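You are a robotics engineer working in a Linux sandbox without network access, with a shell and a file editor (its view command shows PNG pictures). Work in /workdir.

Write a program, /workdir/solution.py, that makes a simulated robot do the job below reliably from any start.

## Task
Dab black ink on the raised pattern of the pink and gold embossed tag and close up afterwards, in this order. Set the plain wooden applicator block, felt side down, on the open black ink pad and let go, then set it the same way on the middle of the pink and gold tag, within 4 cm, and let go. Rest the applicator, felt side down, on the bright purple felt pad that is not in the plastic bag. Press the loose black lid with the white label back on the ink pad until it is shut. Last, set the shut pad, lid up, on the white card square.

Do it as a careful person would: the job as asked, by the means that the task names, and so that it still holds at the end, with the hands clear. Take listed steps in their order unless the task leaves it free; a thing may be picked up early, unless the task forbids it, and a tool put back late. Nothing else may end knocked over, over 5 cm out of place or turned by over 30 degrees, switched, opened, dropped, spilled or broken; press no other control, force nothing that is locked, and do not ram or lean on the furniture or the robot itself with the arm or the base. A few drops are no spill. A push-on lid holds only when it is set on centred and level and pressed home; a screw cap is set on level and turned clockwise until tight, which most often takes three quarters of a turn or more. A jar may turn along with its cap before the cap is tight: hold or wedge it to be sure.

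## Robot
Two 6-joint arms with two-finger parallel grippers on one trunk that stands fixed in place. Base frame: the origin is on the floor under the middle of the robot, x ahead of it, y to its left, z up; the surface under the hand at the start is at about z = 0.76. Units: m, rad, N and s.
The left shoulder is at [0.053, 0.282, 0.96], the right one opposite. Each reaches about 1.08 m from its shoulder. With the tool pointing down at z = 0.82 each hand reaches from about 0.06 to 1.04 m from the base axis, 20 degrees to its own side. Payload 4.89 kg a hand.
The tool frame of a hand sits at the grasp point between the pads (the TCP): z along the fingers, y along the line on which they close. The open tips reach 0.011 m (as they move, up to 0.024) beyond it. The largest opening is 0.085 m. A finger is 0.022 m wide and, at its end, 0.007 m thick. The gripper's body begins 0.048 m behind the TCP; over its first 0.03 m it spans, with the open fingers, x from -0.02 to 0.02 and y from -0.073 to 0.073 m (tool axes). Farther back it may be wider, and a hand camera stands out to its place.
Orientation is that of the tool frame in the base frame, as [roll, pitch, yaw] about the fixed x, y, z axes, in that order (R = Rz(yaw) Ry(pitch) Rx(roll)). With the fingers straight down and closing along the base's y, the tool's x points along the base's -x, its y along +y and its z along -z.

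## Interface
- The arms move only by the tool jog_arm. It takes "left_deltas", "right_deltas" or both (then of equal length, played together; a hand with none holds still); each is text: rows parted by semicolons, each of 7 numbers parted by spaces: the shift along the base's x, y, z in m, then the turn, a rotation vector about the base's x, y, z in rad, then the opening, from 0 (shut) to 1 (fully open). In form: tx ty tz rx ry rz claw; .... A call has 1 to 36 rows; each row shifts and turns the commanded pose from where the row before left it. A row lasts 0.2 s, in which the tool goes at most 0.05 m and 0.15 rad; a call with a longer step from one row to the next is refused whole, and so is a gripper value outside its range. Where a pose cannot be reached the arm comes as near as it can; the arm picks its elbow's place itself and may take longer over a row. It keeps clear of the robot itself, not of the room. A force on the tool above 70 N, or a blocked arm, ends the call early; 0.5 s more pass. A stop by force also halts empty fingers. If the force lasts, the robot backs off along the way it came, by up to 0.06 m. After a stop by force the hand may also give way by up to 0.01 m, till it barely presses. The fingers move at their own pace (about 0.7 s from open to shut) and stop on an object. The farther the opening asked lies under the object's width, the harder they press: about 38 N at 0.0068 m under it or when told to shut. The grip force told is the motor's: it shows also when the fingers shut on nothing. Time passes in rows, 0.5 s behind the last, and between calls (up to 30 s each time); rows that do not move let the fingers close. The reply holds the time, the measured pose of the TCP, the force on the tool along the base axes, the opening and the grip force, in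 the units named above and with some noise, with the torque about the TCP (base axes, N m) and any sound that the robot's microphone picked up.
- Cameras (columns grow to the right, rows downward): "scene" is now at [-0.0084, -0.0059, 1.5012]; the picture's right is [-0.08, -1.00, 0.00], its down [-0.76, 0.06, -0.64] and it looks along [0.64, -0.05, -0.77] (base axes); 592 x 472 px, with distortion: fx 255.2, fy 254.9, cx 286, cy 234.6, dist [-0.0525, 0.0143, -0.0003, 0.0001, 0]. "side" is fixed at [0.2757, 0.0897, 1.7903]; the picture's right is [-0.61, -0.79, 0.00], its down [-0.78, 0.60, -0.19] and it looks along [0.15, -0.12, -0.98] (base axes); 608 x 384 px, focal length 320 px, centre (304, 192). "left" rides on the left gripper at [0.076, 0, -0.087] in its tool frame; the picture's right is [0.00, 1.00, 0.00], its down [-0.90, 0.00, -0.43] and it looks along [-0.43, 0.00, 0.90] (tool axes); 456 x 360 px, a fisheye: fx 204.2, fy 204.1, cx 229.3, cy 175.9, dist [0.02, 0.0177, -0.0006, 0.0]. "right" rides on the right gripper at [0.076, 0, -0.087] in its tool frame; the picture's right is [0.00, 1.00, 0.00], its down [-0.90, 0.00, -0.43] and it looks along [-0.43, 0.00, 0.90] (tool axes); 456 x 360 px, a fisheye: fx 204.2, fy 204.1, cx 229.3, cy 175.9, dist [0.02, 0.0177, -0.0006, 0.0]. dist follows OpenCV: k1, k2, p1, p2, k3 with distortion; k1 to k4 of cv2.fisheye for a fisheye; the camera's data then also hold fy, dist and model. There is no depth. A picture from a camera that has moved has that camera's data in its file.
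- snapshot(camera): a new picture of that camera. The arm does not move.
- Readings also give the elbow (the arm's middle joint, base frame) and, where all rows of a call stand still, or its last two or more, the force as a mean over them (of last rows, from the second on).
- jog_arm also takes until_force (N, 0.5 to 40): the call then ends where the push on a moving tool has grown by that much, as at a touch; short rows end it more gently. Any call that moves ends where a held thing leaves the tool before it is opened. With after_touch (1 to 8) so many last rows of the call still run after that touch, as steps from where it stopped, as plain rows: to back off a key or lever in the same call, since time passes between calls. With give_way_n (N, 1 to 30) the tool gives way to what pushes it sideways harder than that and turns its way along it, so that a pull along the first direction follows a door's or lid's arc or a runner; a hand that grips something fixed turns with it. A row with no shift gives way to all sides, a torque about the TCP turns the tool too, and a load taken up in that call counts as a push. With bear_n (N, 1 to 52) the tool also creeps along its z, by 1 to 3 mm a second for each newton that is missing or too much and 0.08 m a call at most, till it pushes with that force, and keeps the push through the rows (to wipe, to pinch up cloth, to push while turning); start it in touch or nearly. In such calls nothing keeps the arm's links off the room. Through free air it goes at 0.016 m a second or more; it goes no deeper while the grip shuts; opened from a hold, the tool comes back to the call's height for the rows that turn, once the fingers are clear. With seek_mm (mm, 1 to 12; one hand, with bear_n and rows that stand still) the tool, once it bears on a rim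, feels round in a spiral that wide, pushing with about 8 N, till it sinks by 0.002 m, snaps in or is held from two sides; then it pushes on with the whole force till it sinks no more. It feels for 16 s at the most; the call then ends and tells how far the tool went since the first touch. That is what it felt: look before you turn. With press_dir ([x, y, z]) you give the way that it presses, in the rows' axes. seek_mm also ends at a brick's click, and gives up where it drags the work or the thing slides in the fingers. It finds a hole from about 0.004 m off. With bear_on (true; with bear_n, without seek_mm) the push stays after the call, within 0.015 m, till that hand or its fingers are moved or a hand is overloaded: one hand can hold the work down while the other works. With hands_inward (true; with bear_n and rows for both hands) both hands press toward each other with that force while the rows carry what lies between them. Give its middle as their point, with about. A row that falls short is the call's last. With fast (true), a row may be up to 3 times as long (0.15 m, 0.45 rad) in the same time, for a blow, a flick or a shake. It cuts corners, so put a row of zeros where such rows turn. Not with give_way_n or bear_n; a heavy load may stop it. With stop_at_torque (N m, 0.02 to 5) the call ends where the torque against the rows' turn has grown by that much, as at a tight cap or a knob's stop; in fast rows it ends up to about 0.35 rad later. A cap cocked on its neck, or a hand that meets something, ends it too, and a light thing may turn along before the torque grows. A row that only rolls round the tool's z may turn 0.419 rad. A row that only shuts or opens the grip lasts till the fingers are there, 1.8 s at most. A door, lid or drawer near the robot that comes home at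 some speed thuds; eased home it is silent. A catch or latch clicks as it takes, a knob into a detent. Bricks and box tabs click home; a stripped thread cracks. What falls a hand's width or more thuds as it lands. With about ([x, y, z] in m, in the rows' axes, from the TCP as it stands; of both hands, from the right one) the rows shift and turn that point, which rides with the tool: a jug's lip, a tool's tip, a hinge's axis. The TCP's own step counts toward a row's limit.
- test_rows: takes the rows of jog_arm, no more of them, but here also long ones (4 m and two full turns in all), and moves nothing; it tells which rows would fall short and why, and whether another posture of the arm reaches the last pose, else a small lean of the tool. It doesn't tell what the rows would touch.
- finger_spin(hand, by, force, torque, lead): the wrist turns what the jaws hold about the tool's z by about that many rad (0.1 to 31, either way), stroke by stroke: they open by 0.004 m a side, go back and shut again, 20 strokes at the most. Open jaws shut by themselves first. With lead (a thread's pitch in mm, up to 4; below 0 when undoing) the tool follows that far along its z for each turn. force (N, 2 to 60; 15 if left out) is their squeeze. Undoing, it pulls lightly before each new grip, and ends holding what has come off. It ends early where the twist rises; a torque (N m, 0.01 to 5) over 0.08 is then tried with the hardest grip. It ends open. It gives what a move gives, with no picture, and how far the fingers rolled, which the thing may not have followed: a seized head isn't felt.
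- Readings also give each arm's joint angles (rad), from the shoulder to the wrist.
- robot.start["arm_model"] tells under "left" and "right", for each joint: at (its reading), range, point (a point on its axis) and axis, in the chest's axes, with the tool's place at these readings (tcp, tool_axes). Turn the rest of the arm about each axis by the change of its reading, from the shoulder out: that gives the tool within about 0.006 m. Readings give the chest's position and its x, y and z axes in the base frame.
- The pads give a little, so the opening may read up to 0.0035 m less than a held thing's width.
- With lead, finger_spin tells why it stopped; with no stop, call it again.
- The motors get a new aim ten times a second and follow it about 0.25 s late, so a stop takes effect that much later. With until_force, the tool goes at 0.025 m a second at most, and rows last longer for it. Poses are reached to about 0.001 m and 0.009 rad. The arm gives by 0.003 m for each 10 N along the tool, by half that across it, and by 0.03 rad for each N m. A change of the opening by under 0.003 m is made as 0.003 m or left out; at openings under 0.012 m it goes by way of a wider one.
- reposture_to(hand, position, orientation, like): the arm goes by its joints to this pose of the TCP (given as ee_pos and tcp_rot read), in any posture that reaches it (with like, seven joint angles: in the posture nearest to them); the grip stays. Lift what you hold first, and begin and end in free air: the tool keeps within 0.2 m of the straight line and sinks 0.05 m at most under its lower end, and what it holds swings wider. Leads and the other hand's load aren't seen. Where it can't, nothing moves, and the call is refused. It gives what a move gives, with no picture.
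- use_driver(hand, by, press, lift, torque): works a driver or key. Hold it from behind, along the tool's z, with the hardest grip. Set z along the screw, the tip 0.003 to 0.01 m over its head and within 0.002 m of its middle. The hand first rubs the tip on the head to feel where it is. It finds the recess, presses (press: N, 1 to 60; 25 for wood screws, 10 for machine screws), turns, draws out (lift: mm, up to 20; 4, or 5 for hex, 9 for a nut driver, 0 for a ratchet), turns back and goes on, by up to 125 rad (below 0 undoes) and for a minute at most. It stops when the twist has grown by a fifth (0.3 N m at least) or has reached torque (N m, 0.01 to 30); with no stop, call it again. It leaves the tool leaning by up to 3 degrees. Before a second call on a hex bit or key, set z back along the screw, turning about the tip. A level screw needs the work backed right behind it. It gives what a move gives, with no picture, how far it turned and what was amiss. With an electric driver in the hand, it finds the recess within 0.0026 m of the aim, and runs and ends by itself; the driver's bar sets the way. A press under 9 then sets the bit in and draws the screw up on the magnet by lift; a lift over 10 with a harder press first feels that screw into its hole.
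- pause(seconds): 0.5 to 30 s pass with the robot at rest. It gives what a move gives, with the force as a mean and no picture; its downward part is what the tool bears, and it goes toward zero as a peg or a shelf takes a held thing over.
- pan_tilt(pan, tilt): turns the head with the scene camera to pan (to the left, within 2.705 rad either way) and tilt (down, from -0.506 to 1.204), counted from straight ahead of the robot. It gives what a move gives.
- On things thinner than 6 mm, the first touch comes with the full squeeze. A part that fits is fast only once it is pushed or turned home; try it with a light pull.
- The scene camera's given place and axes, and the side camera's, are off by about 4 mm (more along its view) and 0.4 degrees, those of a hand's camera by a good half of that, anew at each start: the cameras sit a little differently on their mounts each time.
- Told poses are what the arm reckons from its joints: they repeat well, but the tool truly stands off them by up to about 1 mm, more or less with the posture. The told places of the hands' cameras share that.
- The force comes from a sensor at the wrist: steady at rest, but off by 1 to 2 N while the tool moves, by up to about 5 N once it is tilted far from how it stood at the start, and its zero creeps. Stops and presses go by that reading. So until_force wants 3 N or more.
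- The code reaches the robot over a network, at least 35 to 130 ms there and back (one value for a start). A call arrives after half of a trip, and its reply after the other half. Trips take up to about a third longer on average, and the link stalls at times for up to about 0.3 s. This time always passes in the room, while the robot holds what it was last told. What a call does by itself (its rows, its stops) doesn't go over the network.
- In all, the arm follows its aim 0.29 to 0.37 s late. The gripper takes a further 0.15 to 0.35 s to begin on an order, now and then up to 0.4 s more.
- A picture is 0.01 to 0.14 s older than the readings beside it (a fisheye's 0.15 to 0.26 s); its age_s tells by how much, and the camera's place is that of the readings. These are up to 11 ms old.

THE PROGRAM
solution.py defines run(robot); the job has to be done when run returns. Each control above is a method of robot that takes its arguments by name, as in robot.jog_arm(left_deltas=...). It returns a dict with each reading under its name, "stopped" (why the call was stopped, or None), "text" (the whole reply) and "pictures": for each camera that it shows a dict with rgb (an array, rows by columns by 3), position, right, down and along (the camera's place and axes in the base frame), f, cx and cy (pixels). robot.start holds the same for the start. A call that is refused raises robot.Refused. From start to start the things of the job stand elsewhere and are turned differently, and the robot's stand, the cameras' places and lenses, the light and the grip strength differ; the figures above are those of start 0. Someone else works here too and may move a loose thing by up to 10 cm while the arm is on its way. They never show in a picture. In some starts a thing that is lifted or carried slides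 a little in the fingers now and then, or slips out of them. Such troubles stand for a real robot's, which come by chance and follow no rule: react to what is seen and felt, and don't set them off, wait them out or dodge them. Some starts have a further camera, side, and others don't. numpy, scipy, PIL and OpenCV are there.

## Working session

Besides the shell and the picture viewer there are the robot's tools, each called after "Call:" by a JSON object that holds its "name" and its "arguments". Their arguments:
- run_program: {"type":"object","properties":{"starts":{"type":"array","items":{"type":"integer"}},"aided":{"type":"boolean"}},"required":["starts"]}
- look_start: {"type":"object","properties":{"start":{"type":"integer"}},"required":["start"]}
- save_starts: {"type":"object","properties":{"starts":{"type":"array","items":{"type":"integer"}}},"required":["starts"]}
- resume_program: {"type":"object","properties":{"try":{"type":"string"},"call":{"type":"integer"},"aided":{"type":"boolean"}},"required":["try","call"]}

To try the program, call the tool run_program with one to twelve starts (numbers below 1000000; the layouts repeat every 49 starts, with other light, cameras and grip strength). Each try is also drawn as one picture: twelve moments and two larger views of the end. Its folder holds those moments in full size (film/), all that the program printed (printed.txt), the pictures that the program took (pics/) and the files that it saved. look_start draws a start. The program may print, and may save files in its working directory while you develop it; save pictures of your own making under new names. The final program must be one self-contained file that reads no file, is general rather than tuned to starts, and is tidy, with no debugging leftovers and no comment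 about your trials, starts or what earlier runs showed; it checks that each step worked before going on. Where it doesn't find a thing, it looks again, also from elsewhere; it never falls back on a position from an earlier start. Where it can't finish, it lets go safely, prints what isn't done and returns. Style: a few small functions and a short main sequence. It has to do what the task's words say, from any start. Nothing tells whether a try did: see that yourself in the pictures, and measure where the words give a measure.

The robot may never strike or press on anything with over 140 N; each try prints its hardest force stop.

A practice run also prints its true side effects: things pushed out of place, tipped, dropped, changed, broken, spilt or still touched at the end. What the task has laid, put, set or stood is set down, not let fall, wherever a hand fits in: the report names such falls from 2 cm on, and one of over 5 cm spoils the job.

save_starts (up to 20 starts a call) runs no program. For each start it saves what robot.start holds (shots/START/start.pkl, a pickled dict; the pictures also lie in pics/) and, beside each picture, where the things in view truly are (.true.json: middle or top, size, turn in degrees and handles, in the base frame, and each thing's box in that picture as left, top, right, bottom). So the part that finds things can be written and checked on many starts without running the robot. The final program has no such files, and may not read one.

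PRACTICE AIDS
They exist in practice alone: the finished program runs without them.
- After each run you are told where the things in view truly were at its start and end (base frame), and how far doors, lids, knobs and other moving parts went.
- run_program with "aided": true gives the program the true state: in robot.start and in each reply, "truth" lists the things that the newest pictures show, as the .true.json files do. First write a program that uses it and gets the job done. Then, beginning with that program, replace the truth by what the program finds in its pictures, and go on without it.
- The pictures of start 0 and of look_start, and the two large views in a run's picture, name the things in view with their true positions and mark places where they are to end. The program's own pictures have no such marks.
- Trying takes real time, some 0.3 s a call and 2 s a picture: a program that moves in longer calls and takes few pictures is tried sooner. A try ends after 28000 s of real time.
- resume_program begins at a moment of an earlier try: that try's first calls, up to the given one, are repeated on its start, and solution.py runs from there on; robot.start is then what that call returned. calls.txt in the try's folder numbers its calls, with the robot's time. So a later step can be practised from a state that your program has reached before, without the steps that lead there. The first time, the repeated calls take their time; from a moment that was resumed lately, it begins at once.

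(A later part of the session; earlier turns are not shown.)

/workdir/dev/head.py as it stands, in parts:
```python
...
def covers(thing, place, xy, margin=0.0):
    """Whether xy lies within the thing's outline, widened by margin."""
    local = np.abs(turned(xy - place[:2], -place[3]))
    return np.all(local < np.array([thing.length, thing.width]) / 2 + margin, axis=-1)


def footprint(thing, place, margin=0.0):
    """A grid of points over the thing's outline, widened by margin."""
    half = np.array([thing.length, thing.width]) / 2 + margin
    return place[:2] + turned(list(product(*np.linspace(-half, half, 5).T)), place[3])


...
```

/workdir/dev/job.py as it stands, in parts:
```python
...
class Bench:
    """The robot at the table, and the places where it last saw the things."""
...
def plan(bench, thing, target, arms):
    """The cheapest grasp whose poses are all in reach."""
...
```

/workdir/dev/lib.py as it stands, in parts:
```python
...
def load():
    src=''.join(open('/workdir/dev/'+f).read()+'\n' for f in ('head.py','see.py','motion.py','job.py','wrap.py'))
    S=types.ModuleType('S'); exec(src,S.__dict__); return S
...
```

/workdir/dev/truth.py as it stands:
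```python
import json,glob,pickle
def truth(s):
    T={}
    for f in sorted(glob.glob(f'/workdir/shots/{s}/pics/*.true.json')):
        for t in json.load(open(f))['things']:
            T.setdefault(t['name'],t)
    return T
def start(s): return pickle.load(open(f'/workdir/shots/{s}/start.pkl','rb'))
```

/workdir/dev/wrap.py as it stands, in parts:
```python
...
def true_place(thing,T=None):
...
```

Call:
{"name": "run_program", "arguments": {"starts": [5441,5444,5448,5451,5452,5458,5467,5468,5471,5472,5473,5475], "aided": true}}

```text
start 5441: the program ran to its end; ended at 85 s after 31 calls; force stops 0; side effects: none; picture: runs/052_start5441/film.png
truly, at the start (base frame, m): wooden ink applicator middle [0.702, 0.139, 0.773], turned 78.0 degrees; black ink pad middle [0.613, -0.16, 0.768], turned -141.0 degrees; inked embossed tag middle [0.31, 0.179, 0.761], turned -153.0 degrees; purple felt pad middle [0.866, 0.124, 0.761], its own corners [[0.841, 0.131, 0.761], [0.866, 0.103, 0.761], [0.886, 0.113, 0.761], [0.868, 0.147, 0.761]], 100% lying open; white mount board square middle [0.447, -0.208, 0.761], turned -172.0 degrees; fluted lid middle [0.621, 0.339, 0.78], turned -120.0 degrees; embossing powder jar middle [0.621, 0.339, 0.771], turned -120.0 degrees; green felt pad middle [0.744, 0.335, 0.77], its own corners [[0.723, 0.345, 0.766], [0.739, 0.313, 0.771], [0.764, 0.323, 0.774], [0.751, 0.357, 0.77]], 100% lying open; foil tape roll middle [0.706, 0.397, 0.768], turned -90.0 degrees; tan felt pad middle [0.74, 0.337, 0.767], its own corners [[0.722, 0.353, 0.763], [0.734, 0.316, 0.768], [0.757, 0.323, 0.771], [0.749, 0.359, 0.766]], 100% lying open; ink pad lid middle [0.42, 0.0, 0.766], turned -90.0 degrees; clean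 felt pad middle [0.745, 0.327, 0.763], its own corners [[0.735, 0.348, 0.762], [0.721, 0.326, 0.764], [0.755, 0.307, 0.765], [0.77, 0.328, 0.762]], 100% lying open; stained craft sheet middle [0.698, 0.125, 0.761], its own corners [[0.552, 0.226, 0.76], [0.566, 0.006, 0.76], [0.844, 0.024, 0.76], [0.83, 0.244, 0.76]], 100% lying open; upper die middle [0.762, -0.385, 0.848], slid to -0.0 (shut 0.0, open 0.038); press lever middle [0.818, -0.385, 0.997], turned to -0.0 degrees (shut 0.0, open 80.0); magenta felt pad middle [0.757, 0.359, 0.765], its own corners [[0.748, 0.372, 0.762], [0.735, 0.352, 0.762], [0.767, 0.344, 0.767], [0.779, 0.367, 0.768]], 100% lying open
truly, at the end (base frame, m): wooden ink applicator middle [0.608, -0.16, 0.79], turned 39.0 degrees; black ink pad middle [0.613, -0.16, 0.768], turned -141.0 degrees; inked embossed tag middle [0.31, 0.179, 0.761], turned -153.0 degrees; purple felt pad middle [0.866, 0.124, 0.761], its own corners [[0.841, 0.131, 0.761], [0.866, 0.103, 0.761], [0.886, 0.113, 0.761], [0.868, 0.147, 0.761]], 100% lying open; white mount board square middle [0.447, -0.208, 0.761], turned -172.0 degrees; fluted lid middle [0.621, 0.339, 0.78], turned -120.0 degrees; embossing powder jar middle [0.621, 0.339, 0.771], turned -120.0 degrees; foil tape roll middle [0.706, 0.397, 0.768], turned -90.0 degrees
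truly, parts that move: upper die slides from 0 (shut) to 38 (open) mm: -0 at the start, -0 to -0 on the way, -0 at the end; press lever turns from 0 (shut) to 80 (open) degrees: -0 at the start, -0 to -0 on the way, -0 at the end; heat tool switch slides from 0 (shut) to 10 (open) mm: 0 at the start, 0 to 0 on the way, 0 at the end

start 5444: the program ran to its end; ended at 89 s after 30 calls; force stops 0; side effects: none; picture: runs/052_start5444/film.png
truly, at the start (base frame, m): wooden ink applicator middle [0.69, 0.15, 0.773], turned 159.0 degrees; black ink pad middle [0.7, -0.175, 0.768], turned -43.0 degrees; inked embossed tag middle [0.462, 0.23, 0.761], turned 32.0 degrees; purple felt pad middle [0.966, 0.124, 0.761], its own corners [[0.941, 0.131, 0.761], [0.966, 0.103, 0.761], [0.986, 0.113, 0.761], [0.968, 0.147, 0.761]], 100% lying open; white mount board square middle [0.448, -0.163, 0.761], turned -19.0 degrees; fluted lid middle [0.721, 0.339, 0.78], turned -120.0 degrees; embossing powder jar middle [0.721, 0.339, 0.771], turned -120.0 degrees; foil tape roll middle [0.806, 0.397, 0.768], turned -90.0 degrees; green felt pad middle [0.844, 0.335, 0.77], its own corners [[0.823, 0.345, 0.766], [0.839, 0.313, 0.771], [0.864, 0.323, 0.774], [0.851, 0.357, 0.77]], 100% lying open; tan felt pad middle [0.84, 0.337, 0.767], its own corners [[0.822, 0.353, 0.763], [0.834, 0.316, 0.768], [0.857, 0.323, 0.771], [0.849, 0.359, 0.766]], 100% lying open; clean felt pad middle [0.845, 0.327, 0.763], its own corners [[0.835, 0.348, 0.762], [0.821, 0.326, 0.764], [0.855, 0.306, 0.765], [0.87, 0.328, 0.762]], 100% lying open; clean felt pad middle [0.852, 0.329, 0.767], its own corners [[0.842, 0.343, 0.764], [0.839, 0.314, 0.766], [0.862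, 0.314, 0.769], [0.867, 0.344, 0.769]], 100% lying open; magenta felt pad middle [0.857, 0.359, 0.765], its own corners [[0.848, 0.372, 0.762], [0.835, 0.352, 0.762], [0.867, 0.344, 0.767], [0.879, 0.366, 0.768]], 100% lying open; clear plastic bag middle [0.893, 0.36, 0.766]; upper die middle [0.862, -0.385, 0.848], slid to -0.0 (shut 0.0, open 0.038); violet felt pad middle [0.894, 0.341, 0.767], its own corners [[0.873, 0.356, 0.77], [0.87, 0.325, 0.767], [0.915, 0.325, 0.765], [0.918, 0.357, 0.768]], 100% lying open
truly, at the end (base frame, m): wooden ink applicator middle [0.699, -0.174, 0.79], turned 136.0 degrees; black ink pad middle [0.7, -0.175, 0.768], turned -43.0 degrees; inked embossed tag middle [0.462, 0.23, 0.761], turned 32.0 degrees; purple felt pad middle [0.966, 0.124, 0.761], its own corners [[0.941, 0.131, 0.761], [0.966, 0.103, 0.761], [0.986, 0.113, 0.761], [0.968, 0.147, 0.761]], 100% lying open; white mount board square middle [0.448, -0.163, 0.761], turned -19.0 degrees
truly, parts that move: upper die slides from 0 (shut) to 38 (open) mm: -0 at the start, -0 to -0 on the way, -0 at the end; press lever turns from 0 (shut) to 80 (open) degrees: -0 at the start, -0 to -0 on the way, -0 at the end

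start 5448: the program ran to its end; ended at 94 s after 31 calls; force stops 0; side effects: none; picture: runs/052_start5448/film.png
truly, at the start (base frame, m): wooden ink applicator middle [0.801, 0.137, 0.773], turned -56.0 degrees; black ink pad middle [0.648, -0.203, 0.768], turned -39.0 degrees; inked embossed tag middle [0.427, 0.329, 0.761], turned -126.0 degrees; purple felt pad middle [0.916, 0.124, 0.761], its own corners [[0.891, 0.131, 0.761], [0.916, 0.103, 0.761], [0.936, 0.113, 0.761], [0.918, 0.147, 0.761]], 100% lying open; white mount board square middle [0.348, -0.076, 0.761], turned -152.0 degrees; fluted lid middle [0.671, 0.339, 0.78], turned -120.0 degrees; embossing powder jar middle [0.671, 0.339, 0.771], turned -120.0 degrees; foil tape roll middle [0.756, 0.397, 0.768], turned -90.0 degrees; tan felt pad middle [0.79, 0.337, 0.767], its own corners [[0.772, 0.353, 0.763], [0.784, 0.316, 0.768], [0.807, 0.323, 0.771], [0.799, 0.359, 0.766]], 100% lying open; green felt pad middle [0.794, 0.335, 0.77], its own corners [[0.773, 0.345, 0.766], [0.789, 0.313, 0.771], [0.814, 0.323, 0.774], [0.801, 0.357, 0.77]], 100% lying open; clean felt pad middle [0.795, 0.327, 0.763], its own corners [[0.785, 0.348, 0.762], [0.771, 0.326, 0.764], [0.805, 0.306, 0.765], [0.82, 0.328, 0.762]], 100% lying open; magenta felt pad middle [0.807, 0.359, 0.765], its own corners [[0.798, 0.372, 0.762], [0.785, 0.352, 0.762], [0.817, 0.344, 0.767], [0.829, 0.366, 0.768]], 100% lying open; ink pad lid middle [0.47, 0.0, 0.766], turned -90.0 degrees; clear plastic bag middle [0.843, 0.36, 0.766]; pink felt pad middle [0.836, 0.359, 0.762], its own corners [[0.814, 0.368, 0.762], [0.819, 0.343, 0.762], [0.857, 0.35, 0.762], [0.854, 0.376, 0.763]], 100% lying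 open; violet felt pad middle [0.844, 0.341, 0.767], its own corners [[0.823, 0.356, 0.77], [0.82, 0.326, 0.767], [0.865, 0.325, 0.765], [0.868, 0.357, 0.768]], 100% lying open
truly, at the end (base frame, m): wooden ink applicator middle [0.648, -0.204, 0.79], turned -40.0 degrees; black ink pad middle [0.648, -0.203, 0.768], turned -39.0 degrees; inked embossed tag middle [0.427, 0.329, 0.761], turned -126.0 degrees; purple felt pad middle [0.916, 0.124, 0.761], its own corners [[0.891, 0.131, 0.761], [0.916, 0.103, 0.761], [0.936, 0.113, 0.761], [0.918, 0.147, 0.761]], 100% lying open; white mount board square middle [0.348, -0.076, 0.761], turned -152.0 degrees; fluted lid middle [0.671, 0.339, 0.78], turned -120.0 degrees; embossing powder jar middle [0.671, 0.339, 0.771], turned -120.0 degrees
truly, parts that move: press lever turns from 0 (shut) to 80 (open) degrees: -0 at the start, -0 to -0 on the way, -0 at the end; upper die slides from 0 (shut) to 38 (open) mm: -0 at the start, -0 to -0 on the way, -0 at the end; heat tool switch slides from 0 (shut) to 10 (open) mm: 0 at the start, 0 to 0 on the way, 0 at the end

start 5451: the program ran to its end; ended at 83 s after 30 calls; force stops 0; side effects: none; picture: runs/052_start5451/film.png
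truly, at the start (base frame, m): wooden ink applicator middle [0.712, 0.058, 0.773], turned 109.0 degrees; black ink pad middle [0.576, -0.125, 0.768], turned -9.0 degrees; inked embossed tag middle [0.406, 0.248, 0.761], turned -135.0 degrees; purple felt pad middle [0.866, 0.124, 0.761], its own corners [[0.841, 0.131, 0.761], [0.866, 0.103, 0.761], [0.886, 0.113, 0.761], [0.868, 0.147, 0.761]], 100% lying open; white mount board square middle [0.362, -0.278, 0.761], turned 68.0 degrees; fluted lid middle [0.621, 0.339, 0.78], turned -120.0 degrees; embossing powder jar middle [0.621, 0.339, 0.771], turned -120.0 degrees; green felt pad middle [0.744, 0.335, 0.77], its own corners [[0.723, 0.345, 0.766], [0.739, 0.313, 0.771], [0.764, 0.323, 0.774], [0.751, 0.357, 0.77]], 100% lying open; tan felt pad middle [0.74, 0.337, 0.767], its own corners [[0.722, 0.353, 0.763], [0.734, 0.316, 0.768], [0.757, 0.323, 0.771], [0.749, 0.359, 0.766]], 100% lying open; stained craft sheet middle [0.698, 0.125, 0.761], its own corners [[0.552, 0.226, 0.76], [0.566, 0.006, 0.76], [0.844, 0.024, 0.76], [0.83, 0.244, 0.76]], 100% lying open; foil tape roll middle [0.706, 0.397, 0.768], turned -90.0 degrees; clean felt pad middle [0.745, 0.327, 0.763], its own corners [[0.735, 0.348, 0.762], [0.721, 0.326, 0.764], [0.755, 0.307, 0.765], [0.77, 0.328, 0.762]], 100% lying open; clean felt pad middle [0.752, 0.329, 0.767], its own corners [[0.742, 0.343, 0.764], [0.739, 0.314, 0.766], [0.762, 0.314, 0.769], [0.767, 0.344, 0.769]], 100% lying open; speckled grey felt pad middle [0.776, 0.245, 0.762], its own corners [[0.753, 0.261, 0.761], [0.754, 0.232, 0.762], [0.798, 0.23, 0.762], [0.798, 0.258, 0.761]], 100% lying open; magenta felt pad middle [0.757, 0.359, 0.765], its own corners [[0.748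, 0.372, 0.762], [0.735, 0.352, 0.762], [0.767, 0.344, 0.767], [0.779, 0.367, 0.768]], 100% lying open; ink pad lid middle [0.42, 0.0, 0.766], turned -90.0 degrees
truly, at the end (base frame, m): wooden ink applicator middle [0.576, -0.125, 0.79], turned 170.0 degrees; black ink pad middle [0.576, -0.125, 0.768], turned -9.0 degrees; inked embossed tag middle [0.406, 0.248, 0.761], turned -135.0 degrees; purple felt pad middle [0.866, 0.124, 0.761], its own corners [[0.841, 0.131, 0.761], [0.866, 0.103, 0.761], [0.886, 0.113, 0.761], [0.868, 0.147, 0.761]], 100% lying open; white mount board square middle [0.362, -0.278, 0.761], turned 68.0 degrees; fluted lid middle [0.621, 0.339, 0.78], turned -120.0 degrees; embossing powder jar middle [0.621, 0.339, 0.771], turned -120.0 degrees; foil tape roll middle [0.706, 0.397, 0.768], turned -90.0 degrees
truly, parts that move: upper die slides from 0 (shut) to 38 (open) mm: -0 at the start, -0 to -0 on the way, -0 at the end; press lever turns from 0 (shut) to 80 (open) degrees: -0 at the start, -0 to -0 on the way, -0 at the end; heat tool switch slides from 0 (shut) to 10 (open) mm: 0 at the start, 0 to 0 on the way, 0 at the end

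start 5452: the program ran to its end; ended at 82 s after 30 calls; force stops 0; side effects: none; picture: runs/052_start5452/film.png
truly, at the start (base frame, m): wooden ink applicator middle [0.744, 0.057, 0.773], turned -67.0 degrees; black ink pad middle [0.672, -0.196, 0.768], turned -74.0 degrees; inked embossed tag middle [0.427, 0.297, 0.761], turned 174.0 degrees; purple felt pad middle [0.916, 0.124, 0.761], its own corners [[0.891, 0.131, 0.761], [0.916, 0.103, 0.761], [0.936, 0.113, 0.761], [0.918, 0.147, 0.761]], 100% lying open; white mount board square middle [0.386, -0.27, 0.761], turned 99.0 degrees; press lever middle [0.868, -0.385, 0.997], turned to -0.0 degrees (shut 0.0, open 80.0); upper die middle [0.812, -0.385, 0.848], slid to -0.0 (shut 0.0, open 0.038); embossing press middle [0.82, -0.385, 0.837], turned -90.0 degrees; fluted lid middle [0.671, 0.339, 0.78], turned -120.0 degrees; smooth foil tag middle [0.83, -0.211, 0.761], turned -94.0 degrees; embossing powder jar middle [0.671, 0.339, 0.771], turned -120.0 degrees; ink pad lid middle [0.47, 0.0, 0.766], turned -90.0 degrees; stained craft sheet middle [0.748, 0.125, 0.76], its own corners [[0.602, 0.226, 0.76], [0.616, 0.006, 0.76], [0.894, 0.024, 0.76], [0.88, 0.244, 0.76]], 100% lying open; embossed silver tag middle [0.805, -0.099, 0.761], turned -82.0 degrees; green felt pad middle [0.794, 0.335, 0.77], its own corners [[0.773, 0.345, 0.766], [0.789, 0.313, 0.771], [0.814, 0.323, 0.774], [0.801, 0.357, 0.77]], 100% lying open; tan felt pad middle [0.79, 0.337, 0.767], its own corners [[0.772, 0.353, 0.763], [0.784, 0.316, 0.768], [0.807, 0.323, 0.771], [0.799, 0.359, 0.766]], 100% lying open
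truly, at the end (base frame, m): wooden ink applicator middle [0.674, -0.199, 0.79], turned -74.0 degrees; black ink pad middle [0.672, -0.196, 0.768], turned -74.0 degrees; inked embossed tag middle [0.427, 0.297, 0.761], turned 174.0 degrees; purple felt pad middle [0.916, 0.124, 0.761], its own corners [[0.891, 0.131, 0.761], [0.916, 0.103, 0.761], [0.936, 0.113, 0.761], [0.918, 0.147, 0.761]], 100% lying open; white mount board square middle [0.386, -0.27, 0.761], turned 99.0 degrees; fluted lid middle [0.671, 0.339, 0.78], turned -120.0 degrees; embossing powder jar middle [0.671, 0.339, 0.771], turned -120.0 degrees
truly, parts that move: press lever turns from 0 (shut) to 80 (open) degrees: -0 at the start, -0 to -0 on the way, -0 at the end; upper die slides from 0 (shut) to 38 (open) mm: -0 at the start, -0 to -0 on the way, -0 at the end; heat tool switch slides from 0 (shut) to 10 (open) mm: 0 at the start, 0 to 0 on the way, 0 at the end

start 5458: the program ran to its end; ended at 113 s after 36 calls; force stops 0; side effects: none; picture: runs/052_start5458/film.png
truly, at the start (base frame, m): wooden ink applicator middle [0.785, 0.2, 0.773], turned 55.0 degrees; black ink pad middle [0.644, -0.21, 0.768], turned -96.0 degrees; inked embossed tag middle [0.499, 0.451, 0.761], turned 31.0 degrees; purple felt pad middle [0.916, 0.174, 0.761], its own corners [[0.891, 0.181, 0.761], [0.916, 0.153, 0.761], [0.936, 0.163, 0.761], [0.918, 0.197, 0.761]], 100% lying open; white mount board square middle [0.358, 0.046, 0.761], turned 103.0 degrees; fluted lid middle [0.671, 0.389, 0.78], turned -120.0 degrees; embossing powder jar middle [0.671, 0.389, 0.771], turned -120.0 degrees; foil tape roll middle [0.756, 0.447, 0.768], turned -90.0 degrees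; ink pad lid middle [0.47, 0.05, 0.766], turned -90.0 degrees; lamp head middle [0.785, 0.448, 1.303], turned to -0.0 degrees (shut -30.0, open 30.0); green felt pad middle [0.794, 0.385, 0.77], its own corners [[0.773, 0.395, 0.766], [0.789, 0.363, 0.771], [0.814, 0.373, 0.774], [0.801, 0.407, 0.77]], 100% lying open; tan felt pad middle [0.79, 0.387, 0.767], its own corners [[0.772, 0.403, 0.763], [0.784, 0.366, 0.768], [0.807, 0.373, 0.771], [0.799, 0.409, 0.766]], 100% lying open; clean felt pad middle [0.802, 0.379, 0.767], its own corners [[0.792, 0.393, 0.764], [0.789, 0.364, 0.766], [0.812, 0.364, 0.769], [0.817, 0.394, 0.769]], 100% lying open; clean felt pad middle [0.795, 0.377, 0.763], its own corners [[0.785, 0.398, 0.762], [0.771, 0.376, 0.764], [0.805, 0.356, 0.765], [0.82, 0.378, 0.762]], 100% lying open; magenta felt pad middle [0.807, 0.409, 0.765], its own corners [[0.798, 0.422, 0.762], [0.785, 0.402, 0.762], [0.817, 0.394, 0.767], [0.829, 0.416, 0.768]], 100% lying open; clear plastic bag middle [0.843, 0.41, 0.766]
truly, at the end (base frame, m): wooden ink applicator middle [0.646, -0.208, 0.79], turned 85.0 degrees; black ink pad middle [0.644, -0.21, 0.768], turned -96.0 degrees; inked embossed tag middle [0.499, 0.451, 0.761], turned 31.0 degrees; purple felt pad middle [0.916, 0.174, 0.761], its own corners [[0.891, 0.181, 0.761], [0.916, 0.153, 0.761], [0.936, 0.163, 0.761], [0.918, 0.197, 0.761]], 100% lying open; white mount board square middle [0.358, 0.046, 0.761], turned 103.0 degrees; fluted lid middle [0.671, 0.389, 0.78], turned -120.0 degrees; embossing powder jar middle [0.671, 0.389, 0.771], turned -120.0 degrees
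truly, parts that move: lamp head turns from -30 (shut) to 30 (open) degrees: -0 at the start, -0 to -0 on the way, -0 at the end; upper die slides from 0 (shut) to 38 (open) mm: -0 at the start, -0 to -0 on the way, -0 at the end; press lever turns from 0 (shut) to 80 (open) degrees: -0 at the start, -0 to -0 on the way, -0 at the end; heat tool switch slides from 0 (shut) to 10 (open) mm: 0 at the start, 0 to 0 on the way, 0 at the end

start 5467: the program ran to its end; ended at 107 s after 35 calls; force stops 0; side effects: none; picture: runs/052_start5467/film.png
truly, at the start (base frame, m): wooden ink applicator middle [0.761, 0.106, 0.773], turned 40.0 degrees; black ink pad middle [0.621, -0.237, 0.768], turned -113.0 degrees; inked embossed tag middle [0.46, 0.238, 0.761], turned 63.0 degrees; purple felt pad middle [0.916, 0.124, 0.761], its own corners [[0.891, 0.131, 0.761], [0.916, 0.103, 0.761], [0.936, 0.113, 0.761], [0.918, 0.147, 0.761]], 100% lying open; white mount board square middle [0.455, -0.357, 0.761], turned -166.0 degrees; ink pad lid middle [0.47, 0.0, 0.766], turned -90.0 degrees; fluted lid middle [0.671, 0.339, 0.78], turned -120.0 degrees; press lever middle [0.868, -0.385, 0.997], turned to -0.0 degrees (shut 0.0, open 80.0); upper die middle [0.812, -0.385, 0.848], slid to -0.0 (shut 0.0, open 0.038); embossing powder jar middle [0.671, 0.339, 0.771], turned -120.0 degrees; stained craft sheet middle [0.748, 0.125, 0.761], its own corners [[0.602, 0.226, 0.76], [0.616, 0.006, 0.76], [0.894, 0.024, 0.76], [0.88, 0.244, 0.76]], 100% lying open; embossing press middle [0.82, -0.385, 0.837], turned -90.0 degrees; smooth foil tag middle [0.83, -0.211, 0.761], turned -94.0 degrees; embossed silver tag middle [0.805, -0.099,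 0.761], turned -82.0 degrees; speckled grey felt pad middle [0.826, 0.245, 0.762], its own corners [[0.803, 0.261, 0.761], [0.804, 0.232, 0.762], [0.848, 0.229, 0.762], [0.848, 0.258, 0.761]], 100% lying open; green felt pad middle [0.794, 0.335, 0.77], its own corners [[0.773, 0.345, 0.766], [0.789, 0.313, 0.771], [0.814, 0.323, 0.774], [0.801, 0.357, 0.77]], 100% lying open
truly, at the end (base frame, m): wooden ink applicator middle [0.621, -0.237, 0.79], turned 67.0 degrees; black ink pad middle [0.621, -0.237, 0.768], turned -113.0 degrees; inked embossed tag middle [0.46, 0.238, 0.761], turned 63.0 degrees; purple felt pad middle [0.916, 0.124, 0.761], its own corners [[0.891, 0.131, 0.761], [0.916, 0.103, 0.761], [0.936, 0.113, 0.761], [0.918, 0.147, 0.761]], 100% lying open; white mount board square middle [0.455, -0.357, 0.761], turned -166.0 degrees; fluted lid middle [0.671, 0.339, 0.78], turned -120.0 degrees; embossing powder jar middle [0.671, 0.339, 0.771], turned -120.0 degrees
truly, parts that move: press lever turns from 0 (shut) to 80 (open) degrees: -0 at the start, -0 to -0 on the way, -0 at the end; upper die slides from 0 (shut) to 38 (open) mm: -0 at the start, -0 to -0 on the way, -0 at the end

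start 5468: the program ran to its end; ended at 95 s after 32 calls; force stops 0; side effects: none; picture: runs/052_start5468/film.png
truly, at the start (base frame, m): wooden ink applicator middle [0.674, 0.142, 0.773], turned 124.0 degrees; black ink pad middle [0.636, -0.233, 0.768], turned 93.0 degrees; inked embossed tag middle [0.434, 0.346, 0.761], turned -116.0 degrees; purple felt pad middle [0.916, 0.074, 0.761], its own corners [[0.891, 0.081, 0.761], [0.916, 0.053, 0.761], [0.936, 0.063, 0.761], [0.918, 0.097, 0.761]], 100% lying open; white mount board square middle [0.361, -0.19, 0.761], turned 151.0 degrees; upper die middle [0.812, -0.435, 0.848], slid to -0.0 (shut 0.0, open 0.038); press lever middle [0.868, -0.435, 0.997], turned to -0.0 degrees (shut 0.0, open 80.0); smooth foil tag middle [0.83, -0.261, 0.761], turned -94.0 degrees; embossing press middle [0.82, -0.435, 0.837], turned -90.0 degrees; embossed silver tag middle [0.805, -0.149, 0.761], turned -82.0 degrees; fluted lid middle [0.671, 0.289, 0.78], turned -120.0 degrees; embossing powder jar middle [0.671, 0.289, 0.771], turned -120.0 degrees; foil tape roll middle [0.756, 0.347, 0.768], turned -90.0 degrees; heat tool switch middle [1.035, -0.255, 0.811], slid to 0.0 (shut 0.0, open 0.01); green felt pad middle [0.794, 0.285, 0.77], its own corners [[0.773, 0.295, 0.766], [0.789, 0.263, 0.771], [0.813, 0.273, 0.774], [0.801, 0.307, 0.77]], 100% lying open; tan felt pad middle [0.79, 0.287, 0.767], its own corners [[0.772, 0.303, 0.763], [0.784, 0.266, 0.768], [0.807, 0.273, 0.771], [0.799, 0.309, 0.766]], 100% lying open
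truly, at the end (base frame, m): wooden ink applicator middle [0.633, -0.233, 0.79], turned 92.0 degrees; black ink pad middle [0.636, -0.233, 0.768], turned 93.0 degrees; inked embossed tag middle [0.434, 0.346, 0.761], turned -116.0 degrees; purple felt pad middle [0.916, 0.074, 0.761], its own corners [[0.891, 0.081, 0.761], [0.916, 0.053, 0.761], [0.936, 0.063, 0.761], [0.918, 0.097, 0.761]], 100% lying open; white mount board square middle [0.361, -0.19, 0.761], turned 151.0 degrees; fluted lid middle [0.671, 0.289, 0.78], turned -120.0 degrees
truly, parts that move: upper die slides from 0 (shut) to 38 (open) mm: -0 at the start, -0 to -0 on the way, -0 at the end; press lever turns from 0 (shut) to 80 (open) degrees: -0 at the start, -0 to -0 on the way, -0 at the end; heat tool switch slides from 0 (shut) to 10 (open) mm: 0 at the start, 0 to 0 on the way, 0 at the end

start 5471: the program ran to its end; ended at 85 s after 30 calls; force stops 0; side effects: none; picture: runs/052_start5471/film.png
truly, at the start (base frame, m): wooden ink applicator middle [0.693, 0.194, 0.773], turned 6.0 degrees; black ink pad middle [0.596, -0.069, 0.768], turned 25.0 degrees; inked embossed tag middle [0.468, 0.207, 0.761], turned -63.0 degrees; purple felt pad middle [0.916, 0.174, 0.761], its own corners [[0.891, 0.181, 0.761], [0.916, 0.153, 0.761], [0.936, 0.163, 0.761], [0.918, 0.197, 0.761]], 100% lying open; white mount board square middle [0.494, -0.23, 0.761], turned -75.0 degrees; upper die middle [0.812, -0.335, 0.848], slid to -0.0 (shut 0.0, open 0.038); press lever middle [0.868, -0.335, 0.997], turned to -0.0 degrees (shut 0.0, open 80.0); embossing press middle [0.82, -0.335, 0.837], turned -90.0 degrees; fluted lid middle [0.671, 0.389, 0.78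], turned -120.0 degrees; embossing powder jar middle [0.671, 0.389, 0.771], turned -120.0 degrees; smooth foil tag middle [0.83, -0.161, 0.761], turned -94.0 degrees; applicator's hook tape middle [0.693, 0.194, 0.764], turned 6.0 degrees; foil tape roll middle [0.756, 0.447, 0.768], turned -90.0 degrees; stained craft sheet middle [0.748, 0.175, 0.761], its own corners [[0.602, 0.276, 0.76], [0.616, 0.056, 0.76], [0.894, 0.074, 0.76], [0.88, 0.294, 0.76]], 100% lying open; tan felt pad middle [0.79, 0.387, 0.767], its own corners [[0.772, 0.403, 0.763], [0.784, 0.366, 0.768], [0.807, 0.373, 0.771], [0.799, 0.409, 0.766]], 100% lying open; green felt pad middle [0.794, 0.385, 0.77], its own corners [[0.773, 0.395, 0.766], [0.789, 0.363, 0.771], [0.814, 0.373, 0.774], [0.801, 0.407, 0.77]], 100% lying open
truly, at the end (base frame, m): wooden ink applicator middle [0.596, -0.07, 0.79], turned 25.0 degrees; black ink pad middle [0.596, -0.069, 0.768], turned 25.0 degrees; inked embossed tag middle [0.468, 0.207, 0.761], turned -63.0 degrees; purple felt pad middle [0.916, 0.174, 0.761], its own corners [[0.891, 0.181, 0.761], [0.916, 0.153, 0.761], [0.936, 0.163, 0.761], [0.918, 0.197, 0.761]], 100% lying open; white mount board square middle [0.494, -0.23, 0.761], turned -75.0 degrees; fluted lid middle [0.671, 0.389, 0.78], turned -120.0 degrees; embossing powder jar middle [0.671, 0.389, 0.771], turned -120.0 degrees
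truly, parts that move: upper die slides from 0 (shut) to 38 (open) mm: -0 at the start, -0 to -0 on the way, -0 at the end; press lever turns from 0 (shut) to 80 (open) degrees: -0 at the start, -0 to -0 on the way, -0 at the end; heat tool switch slides from 0 (shut) to 10 (open) mm: 0 at the start, 0 to 0 on the way, 0 at the end

start 5472: the program ran to its end; ended at 83 s after 30 calls; force stops 0; side effects: none; picture: runs/052_start5472/film.png
truly, at the start (base frame, m): wooden ink applicator middle [0.611, 0.132, 0.773], turned -101.0 degrees; black ink pad middle [0.561, -0.002, 0.768], turned -95.0 degrees; inked embossed tag middle [0.4, 0.396, 0.761], turned 111.0 degrees; purple felt pad middle [0.866, 0.174, 0.761], its own corners [[0.841, 0.181, 0.761], [0.866, 0.153, 0.761], [0.886, 0.163, 0.761], [0.868, 0.197, 0.761]], 100% lying open; white mount board square middle [0.482, -0.303, 0.761], turned -52.0 degrees; press lever middle [0.818, -0.335, 0.997], turned to -0.0 degrees (shut 0.0, open 80.0); upper die middle [0.762, -0.335, 0.848], slid to -0.0 (shut 0.0, open 0.038); fluted lid middle [0.621, 0.389, 0.78], turned -120.0 degrees; embossing powder jar middle [0.621, 0.389, 0.771], turned -120.0 degrees; smooth foil tag middle [0.78, -0.161, 0.761], turned -94.0 degrees; embossing press middle [0.77, -0.335, 0.837], turned -90.0 degrees; embossed silver tag middle [0.755, -0.049, 0.761], turned -82.0 degrees; foil tape roll middle [0.706, 0.447, 0.768], turned -90.0 degrees; green felt pad middle [0.744, 0.385, 0.77], its own corners [[0.723, 0.395, 0.766], [0.739, 0.363, 0.771], [0.764, 0.373, 0.774], [0.751, 0.407, 0.77]], 100% lying open; tan felt pad middle [0.74, 0.387, 0.767], its own corners [[0.722, 0.403,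 0.763], [0.734, 0.366, 0.768], [0.757, 0.373, 0.771], [0.749, 0.409, 0.766]], 100% lying open; clean felt pad middle [0.745, 0.377, 0.763], its own corners [[0.735, 0.398, 0.762], [0.721, 0.376, 0.764], [0.755, 0.357, 0.765], [0.77, 0.378, 0.762]], 100% lying open
truly, at the end (base frame, m): wooden ink applicator middle [0.56, -0.003, 0.79], turned -95.0 degrees; black ink pad middle [0.561, -0.002, 0.768], turned -95.0 degrees; inked embossed tag middle [0.4, 0.396, 0.761], turned 111.0 degrees; purple felt pad middle [0.866, 0.174, 0.761], its own corners [[0.841, 0.181, 0.761], [0.866, 0.153, 0.761], [0.886, 0.163, 0.761], [0.868, 0.197, 0.761]], 100% lying open; white mount board square middle [0.482, -0.303, 0.761], turned -52.0 degrees; fluted lid middle [0.621, 0.389, 0.78], turned -120.0 degrees; embossing powder jar middle [0.621, 0.389, 0.771], turned -120.0 degrees; foil tape roll middle [0.706, 0.447, 0.768], turned -90.0 degrees
truly, parts that move: press lever turns from 0 (shut) to 80 (open) degrees: -0 at the start, -0 to -0 on the way, -0 at the end; upper die slides from 0 (shut) to 38 (open) mm: -0 at the start, -0 to -0 on the way, -0 at the end; heat tool switch slides from 0 (shut) to 10 (open) mm: 0 at the start, 0 to 0 on the way, 0 at the end

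start 5473: the program ran to its end; ended at 85 s after 30 calls; force stops 0; side effects: none; picture: runs/052_start5473/film.png
truly, at the start (base frame, m): wooden ink applicator middle [0.691, 0.156, 0.773], turned 13.0 degrees; black ink pad middle [0.611, -0.167, 0.768], turned -6.0 degrees; inked embossed tag middle [0.367, 0.292, 0.761], turned -67.0 degrees; purple felt pad middle [0.916, 0.124, 0.761], its own corners [[0.891, 0.131, 0.761], [0.916, 0.103, 0.761], [0.936, 0.113, 0.761], [0.918, 0.147, 0.761]], 100% lying open; white mount board square middle [0.366, -0.247, 0.761], turned -70.0 degrees; fluted lid middle [0.671, 0.339, 0.78], turned -120.0 degrees; embossing powder jar middle [0.671, 0.339, 0.771], turned -120.0 degrees; press lever middle [0.868, -0.385, 0.997], turned to -0.0 degrees (shut 0.0, open 80.0); upper die middle [0.812, -0.385, 0.848], slid to -0.0 (shut 0.0, open 0.038); smooth foil tag middle [0.83, -0.211, 0.761], turned -94.0 degrees; embossed silver tag middle [0.805, -0.099, 0.761], turned -82.0 degrees; ink pad lid middle [0.47, 0.0, 0.766], turned -90.0 degrees; embossing press middle [0.82, -0.385, 0.837], turned -90.0 degrees; foil tape roll middle [0.756, 0.397, 0.768], turned -90.0 degrees; green felt pad middle [0.794, 0.335, 0.77], its own corners [[0.773, 0.345, 0.766], [0.789, 0.313, 0.771], [0.814, 0.323, 0.774], [0.801, 0.357, 0.77]], 100% lying open; stained craft sheet middle [0.748, 0.125, 0.761], its own corners [[0.602, 0.226, 0.76], [0.616, 0.006, 0.76], [0.894, 0.024, 0.76], [0.88, 0.244, 0.76]], 100% lying open
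truly, at the end (base frame, m): wooden ink applicator middle [0.613, -0.171, 0.79], turned -5.0 degrees; black ink pad middle [0.611, -0.167, 0.768], turned -6.0 degrees; inked embossed tag middle [0.367, 0.292, 0.761], turned -67.0 degrees; purple felt pad middle [0.916, 0.124, 0.761], its own corners [[0.891, 0.131, 0.761], [0.916, 0.103, 0.761], [0.936, 0.113, 0.761], [0.918, 0.147, 0.761]], 100% lying open; white mount board square middle [0.366, -0.247, 0.761], turned -70.0 degrees; fluted lid middle [0.671, 0.339, 0.78], turned -120.0 degrees; embossing powder jar middle [0.671, 0.339, 0.771], turned -120.0 degrees
truly, parts that move: press lever turns from 0 (shut) to 80 (open) degrees: -0 at the start, -0 to -0 on the way, -0 at the end; upper die slides from 0 (shut) to 38 (open) mm: -0 at the start, -0 to -0 on the way, -0 at the end; heat tool switch slides from 0 (shut) to 10 (open) mm: 0 at the start, 0 to 0 on the way, 0 at the end

start 5475: the program ran to its end; ended at 104 s after 35 calls; force stops 0; side effects: none; picture: runs/052_start5475/film.png
truly, at the start (base frame, m): wooden ink applicator middle [0.789, 0.101, 0.773], turned 157.0 degrees; black ink pad middle [0.575, -0.221, 0.768], turned -172.0 degrees; inked embossed tag middle [0.338, 0.142, 0.761], turned -3.0 degrees; purple felt pad middle [0.916, 0.124, 0.761], its own corners [[0.891, 0.131, 0.761], [0.916, 0.103, 0.761], [0.936, 0.113, 0.761], [0.918, 0.147, 0.761]], 100% lying open; white mount board square middle [0.472, -0.358, 0.761], turned -67.0 degrees; fluted lid middle [0.671, 0.339, 0.78], turned -120.0 degrees; embossing powder jar middle [0.671, 0.339, 0.771], turned -120.0 degrees; press lever middle [0.868, -0.385, 0.997], turned to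 -0.0 degrees (shut 0.0, open 80.0); upper die middle [0.812, -0.385, 0.848], slid to -0.0 (shut 0.0, open 0.038); stained craft sheet middle [0.748, 0.125, 0.761], its own corners [[0.602, 0.226, 0.76], [0.616, 0.006, 0.76], [0.894, 0.024, 0.76], [0.88, 0.244, 0.76]], 100% lying open; green felt pad middle [0.794, 0.335, 0.77], its own corners [[0.773, 0.345, 0.766], [0.789, 0.313, 0.771], [0.814, 0.323, 0.774], [0.801, 0.357, 0.77]], 100% lying open; tan felt pad middle [0.79, 0.337, 0.767], its own corners [[0.772, 0.353, 0.763], [0.784, 0.316, 0.768], [0.807, 0.323, 0.771], [0.799, 0.359, 0.766]], 100% lying open; clean felt pad middle [0.795, 0.327, 0.763], its own corners [[0.785, 0.348, 0.762], [0.771, 0.326, 0.764], [0.805, 0.306, 0.765], [0.82, 0.328, 0.762]], 100% lying open; clean felt pad middle [0.802, 0.329, 0.767], its own corners [[0.792, 0.343, 0.764], [0.789, 0.314, 0.766], [0.812, 0.314, 0.769], [0.817, 0.344, 0.769]], 100% lying open; foil tape roll middle [0.756, 0.397, 0.768], turned -90.0 degrees; speckled grey felt pad middle [0.826, 0.245, 0.762], its own corners [[0.803, 0.261, 0.761], [0.804, 0.232, 0.762], [0.848, 0.229, 0.762], [0.848, 0.258, 0.761]], 100% lying open
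truly, at the end (base frame, m): wooden ink applicator middle [0.574, -0.22, 0.79], turned -172.0 degrees; black ink pad middle [0.575, -0.221, 0.768], turned -172.0 degrees; inked embossed tag middle [0.338, 0.142, 0.761], turned -3.0 degrees; purple felt pad middle [0.916, 0.124, 0.761], its own corners [[0.891, 0.131, 0.761], [0.916, 0.103, 0.761], [0.936, 0.113, 0.761], [0.918, 0.147, 0.761]], 100% lying open; white mount board square middle [0.472, -0.358, 0.761], turned -67.0 degrees; fluted lid middle [0.671, 0.339, 0.78], turned -120.0 degrees; embossing powder jar middle [0.671, 0.339, 0.771], turned -120.0 degrees
truly, parts that move: press lever turns from 0 (shut) to 80 (open) degrees: -0 at the start, -0 to -0 on the way, -0 at the end; upper die slides from 0 (shut) to 38 (open) mm: -0 at the start, -0 to -0 on the way, -0 at the end
```

```bash
cd /workdir/runs; for d in 052_*; do echo $d $(grep -h "^X" $d/log.txt); done
```

```text
052_start5441 X low z 0.79 [12, 12, 11, 7, 0, 0] 0.056 -25 0.14 [0. 0.001]
052_start5444 X low z 0.79 [11, 11, 12, 1, 1] 0.036 56 0.12 [-0.001 0.001]
052_start5448 X low z 0.79 [12, 12, 11, 15, 0, 0] 0.036 21 0.15 [0.001 0.002]
052_start5451 X low z 0.79 [12, 13, 11, 11, 1, 1] 0.056 32 0.09 [ 0. -0.001]
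052_start5452 X low z 0.79 [13, 11, 11, 11, 1, 1] 0.056 37 0.09 [-0.001 -0.001]
052_start5458 X low z 0.79 [11, 12, 12, 5, 5, 5, 5, 5, 5, 5, 5] 0.056 -48 0.14 [-0.001 0. ]
052_start5467 X low z 0.79 [13, 12, 11, 11, 9, 9, 9, 9, 9, 9, 9] 0.036 -37 0.14 [ 0.01 -0.003]
052_start5468 X low z 0.79 [12, 15, 11, 12, 5, 5, 5] 0.036 21 0.07 [ 0.001 -0.003]
052_start5471 X low z 0.79 [11, 11, 12, 0, 0] 0.036 83 0.13 [0. 0.001]
052_start5472 X low z 0.79 [13, 14, 13, 12, 0, 0] 0.036 2 0.12 [-0.001 -0.001]
052_start5473 X low z 0.79 [14, 15, 12, 0, 0] 0.036 89 0.12 [-0.002 0. ]
052_start5475 X low z 0.79 [11, 11, 11, 5, 5, 5, 5, 5, 5, 5, 5] 0.056 81 0.13 [ 0.001 -0.001]
```

```bash
cd /workdir/dev; cat t_plan.py; cat data.py | head -40; ls ../shots | wc -l; python3 - <<'E'
import json,glob
f=sorted(glob.glob('/workdir/shots/0/pics/*.true.json'))
print(f)
d=json.load(open([x for x in f if 'scene' in x][0]))
d=d if isinstance(d,list) else d.get('things',d)
for t in d: print(t['name'],t.get('centre'),t.get('size'),t.get('top_z'),t.get('foot_top_z'))
E
```

```text
import os,json,sys,pickle,time,types; sys.path.insert(0,'/workdir/dev'); sys.path.insert(0,'/workdir')
from truth import *
import numpy as np, cv2
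src=''.join(open('/workdir/dev/'+f).read() for f in ('head.py','see_truth.py','motion.py','job.py','wrap.py'))
S=types.ModuleType('S'); exec(src,S.__dict__)
P=pickle.load(open('/workdir/runs/007_start0/pics.pkl','rb'))[0][2]
T0=truth(0); cl=S.clutter_map(P,S.true_place(S.SHEET,T0))
OB=[((0.861,0.239),.013,.828),((0.892,0.239),.013,.828),((0.905,0.211),.013,.828),((0.921,0.184),.013,.828),((0.621,0.339),.027,.786)]
OB+=[((0.985,y),.024,.808) for y in np.arange(-.28,-.08,.02)]+[((x,-0.31),.013,.80 if x<.76 else .915) for x in np.arange(.66,.89,.02)]+[((1.06,y),.02,.785) for y in (0,.02,.05,.07)]+[((1.06,y),.025,.83) for y in np.arange(.13,.37,.02)]
def handpts(w):
    pts=[]
    for z,y in ((0.015,w/2+.017),(0,w/2+.02),(-.02,w/2+.03),(-.048,.073),(-.078,.073)):
        for yy in np.linspace(-y,y,7):
            for x in ((-.011,.011) if z>-.04 else (-.02,.02)): pts.append((x,yy,z))
    for x in (.04,.06,.08,.1):
        for y in (-.02,0,.02): pts.append((x,y,-.082))
    return np.array(pts)
def clear(pose,w,off):
    p=pose[:3]+handpts(w)@S.tool_axes(*pose[3:]).T; best=(9,None)
    for c,r,top in OB:
        d=np.hypot(np.maximum(np.linalg.norm(p[:,:2]-off-c,axis=1)-r,0),np.maximum(p[:,2]-top,0)).min()
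        best=min(best,(d,c))
    return best
for s in (map(int,sys.argv[1:]) if len(sys.argv)>1 else range(49)):
    T=truth(s); off=np.array(json.load(open('/workdir/dev/offsets.json'))[str(s)])
    b=S.Bench(types.SimpleNamespace(start=start(s)))
    b.sheet=S.true_place(S.SHEET,T0)+np.r_[off,0,0]; b.clutter=lambda p: cl(p-off)*float(os.environ.get('CL',1))
    for th in (S.APPLICATOR,S.PAD,S.TAG,S.FELT,S.LID,S.CARD):
        p=S.true_place(th,T)
        if p is None: p=S.true_place(th,T0)+np.r_[off,0,0]; print('missing',s,th.name)
        p[2]=S.TABLE; b.places[th]=p
    line='%2d'%s; t0=time.time()
    for th,ta in [(S.APPLICATOR, S.PAD), (S.APPLICATOR, S.TAG), (S.APPLICATOR, S.FELT), (S.LID, S.PAD), (S.SHUT_PAD, S.CARD)]:
        try: g=S.plan(b,th,ta,b.arms)
        except S.Trouble as e: line+=' FAIL'; break
        c=min([clear(g.take,g.width,off),clear(g.leave,g.width,off),clear(S.shifted(g.leave,S.OVERSHOOT,.76+S.CARRY-b.places[ta][2]-ta.height),g.width,off)]+([clear(g.take+p,g.width,off) for p in g.slide.path]+[clear(g.slide.pin,0,off)] if g.slide else []))
        line+=' |%s%d t%d y%d>%d a%d%s%s'%(g.arm.name[0],g.width*1e3,np.degrees(g.take[4]),np.degrees(g.take[3]),np.degrees(g.leave[3]),np.degrees(S.wrap(g.turn,np.pi)),' S%d%s'%(100*S.distance(g.slide.path[0],g.slide.path[-1]),'' if b.other(g.arm).reaches(g.slide.pin) else 'X') if g.slide else '',' C%d@%.2f'%(c[0]*1e3,c[1][0]) if c[0]<0.02 else '')
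        goal=b.places[ta]
        if th is S.LID: b.places[S.SHUT_PAD]=goal
        else: b.places[th]=np.r_[goal[:2],goal[2]+ta.height,goal[3]+g.turn]
    print(line,'%.0f'%(time.time()-t0))
import pickle,glob,numpy as np
def runs(*pats):
    for p in pats:
        for f in sorted(glob.glob('/workdir/runs/%s*/record.pkl'%p)):
            yield f.split('/')[-2],pickle.load(open(f,'rb'))
49
['/workdir/shots/0/pics/000_left.true.json', '/workdir/shots/0/pics/000_right.true.json', '/workdir/shots/0/pics/000_scene.true.json', '/workdir/shots/0/pics/000_side.true.json']
wooden ink applicator [0.812, 0.012, 0.773] [0.056, 0.036, 0.021] None [0.763, 0.783]
black ink pad [0.627, -0.2, 0.768] [0.096, 0.066, 0.016] None [0.76, 0.776]
inked embossed tag [0.319, 0.15, 0.761] [0.079, 0.158, 0.001] None [0.76, 0.761]
purple felt pad [0.866, 0.124, 0.761] None 0.761 None
white mount board square [0.389, -0.217, 0.761] [0.1, 0.1, 0.002] None [0.76, 0.762]
fluted lid [0.621, 0.339, 0.78] [0.053, 0.053, 0.012] None [0.774, 0.786]
embossing powder jar [0.621, 0.339, 0.771] [0.045, 0.045, 0.023] None [0.76, 0.783]
press lever [0.818, -0.385, 0.997] None None None
upper die [0.762, -0.385, 0.848] None None None
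green felt pad [0.744, 0.335, 0.77] None 0.774 None
foil tape roll [0.706, 0.397, 0.768] [0.083, 0.084, 0.015] None [0.76, 0.775]
tan felt pad [0.74, 0.337, 0.767] None 0.771 None
stained craft sheet [0.698, 0.125, 0.76] None 0.763 None
clean felt pad [0.745, 0.327, 0.763] None 0.765 None
clean felt pad [0.752, 0.329, 0.767] None 0.769 None
magenta felt pad [0.757, 0.359, 0.765] None 0.768 None
```

```bash
cd /workdir/dev; cat > t_low.py <<'E'
import os,json,sys,pickle,time,types; sys.path.insert(0,'/workdir/dev')
from truth import *
import numpy as np
src=''.join(open('/workdir/dev/'+f).read() for f in ('head.py','see.py','motion.py','job.py','wrap.py'))
S=types.ModuleType('S'); exec(src,S.__dict__)
T0=truth(0)
from multiprocessing import Pool
def one(s):
    T=truth(s); off=np.array(json.load(open('/workdir/dev/offsets.json'))[str(s)])
    b=S.Bench(types.SimpleNamespace(start=start(s)))
    b.sheet=S.true_place(S.SHEET,T0)+np.r_[off,0,0]
    for th in (S.APPLICATOR,S.PAD,S.TAG,S.FELT,S.LID,S.CARD):
        p=S.true_place(th,T)
        if p is None: p=S.true_place(th,T0)+np.r_[off,0,0]
        p[2]=S.TABLE; b.places[th]=p
    g=S.plan(b,S.APPLICATOR,S.PAD,b.arms); a=b.places[S.APPLICATOR]
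    if not g.slide: return '%d none %s'%(s,np.round(a[:2]-off,3))
    L=np.linalg.norm(g.slide.path[-1][:2]); way=g.slide.path[-1][:2]/L
    def first(f):
        for far in np.arange(0,0.2,0.005):
            pts=S.footprint(S.APPLICATOR,a+np.r_[far*way,0,0],0.008)
            if f(pts): return int(far*1e3)
    hit={'pad':first(lambda p:S.covers(S.PAD,b.places[S.PAD],p).any()),'lid':first(lambda p:S.covers(S.LID,b.places[S.LID],p).any()),
     'jar':first(lambda p:(np.linalg.norm(p-off-(.621,.339),axis=1)<.027).any()),'bag':first(lambda p:((p-off)[:,1]>.30).any()),
     'off':first(lambda p:not S.covers(S.SHEET,b.sheet,p).any())}
    return '%d %s %s L%.2f %s'%(s,g.arm.name[0],np.round(a[:2]-off,3),L,{k:v for k,v in hit.items() if v is not None})
with Pool(8) as P: print('\n'.join(P.map(one,range(49))))
E
python3 t_low.py
```

```text
0 r [0.812 0.012] L0.07 {'off': 20}
1 none [0.937 0.068]
2 l [0.702 0.139] L0.14 {'jar': 160, 'bag': 125, 'off': 140}
3 l [0.672 0.247] L0.07 {'jar': 40, 'bag': 15, 'off': 30}
4 none [0.912 0.069]
5 l [0.59 0.15] L0.12 {'bag': 120, 'off': 120}
6 l [0.637 0.183] L0.09 {'jar': 105, 'bag': 90, 'off': 85}
7 r [0.588 0.003] L0.07 {'pad': 135, 'off': 35}
8 r [0.674 0.025] L0.07 {'pad': 145, 'off': 60}
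9 l [0.751 0.137] L0.15 {'bag': 125, 'off': 150}
10 none [0.958 0.052]
11 r [0.552 0.091] L0.09 {'off': 65}
12 r [0.712 0.058] L0.09 {'off': 90}
13 r [0.694 0.057] L0.09 {'pad': 175, 'off': 90}
14 none [0.93  0.041]
15 r [0.535 0.073] L0.07 {'lid': 120, 'off': 5}
16 r [0.636 0.058] L0.10 {'pad': 185, 'off': 95}
17 none [ 0.976 -0.006]
18 none [ 0.641 -0.146]
19 l [0.735 0.15 ] L0.13 {'bag': 110, 'off': 135}
20 r [0.82  0.023] L0.07 {'off': 45}
21 r [ 0.722 -0.009] L0.07 {'off': 15}
22 l [0.666 0.245] L0.07 {'jar': 40, 'bag': 15, 'off': 35}
23 r [0.529 0.088] L0.07 {'lid': 70, 'off': 25}
24 r [0.647 0.042] L0.08 {'pad': 140, 'off': 80}
25 r [0.8   0.018] L0.07 {'off': 45}
26 none [ 0.973 -0.032]
27 r [0.785 0.003] L0.07 {'off': 15}
28 r [0.711 0.106] L0.14 {'off': 140}
29 l [0.624 0.192] L0.08 {'jar': 85, 'bag': 70, 'off': 85}
30 none [0.936 0.118]
31 l [0.72  0.128] L0.16 {'jar': 190, 'bag': 135, 'off': 155}
32 l [0.643 0.144] L0.13 {'jar': 145, 'bag': 130, 'off': 120}
33 r [0.611 0.082] L0.12 {'pad': 55, 'off': 120}
34 l [0.641 0.156] L0.12 {'jar': 135, 'bag': 115, 'off': 110}
35 r [0.701 0.02 ] L0.07 {'pad': 190, 'off': 40}
36 r [0.739 0.101] L0.13 {'off': 130}
37 l [0.761 0.142] L0.14 {'bag': 125, 'off': 140}
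38 none [0.933 0.11 ]
39 none [0.978 0.093]
40 r [0.697 0.036] L0.07 {'off': 70}
41 r [0.79  0.053] L0.08 {'off': 70}
42 l [0.753 0.129] L0.16 {'bag': 145, 'off': 145}
43 none [0.893 0.066]
44 r [0.774 0.074] L0.10 {'off': 105}
45 l [0.644 0.257] L0.07 {'jar': 20, 'bag': 0, 'off': 20}
46 l [0.716 0.195] L0.09 {'jar': 130, 'bag': 80, 'off': 75}
47 r [0.714 0.094] L0.13 {'off': 120}
48 l [0.643 0.198] L0.08 {'jar': 80, 'bag': 65, 'off': 80}
```

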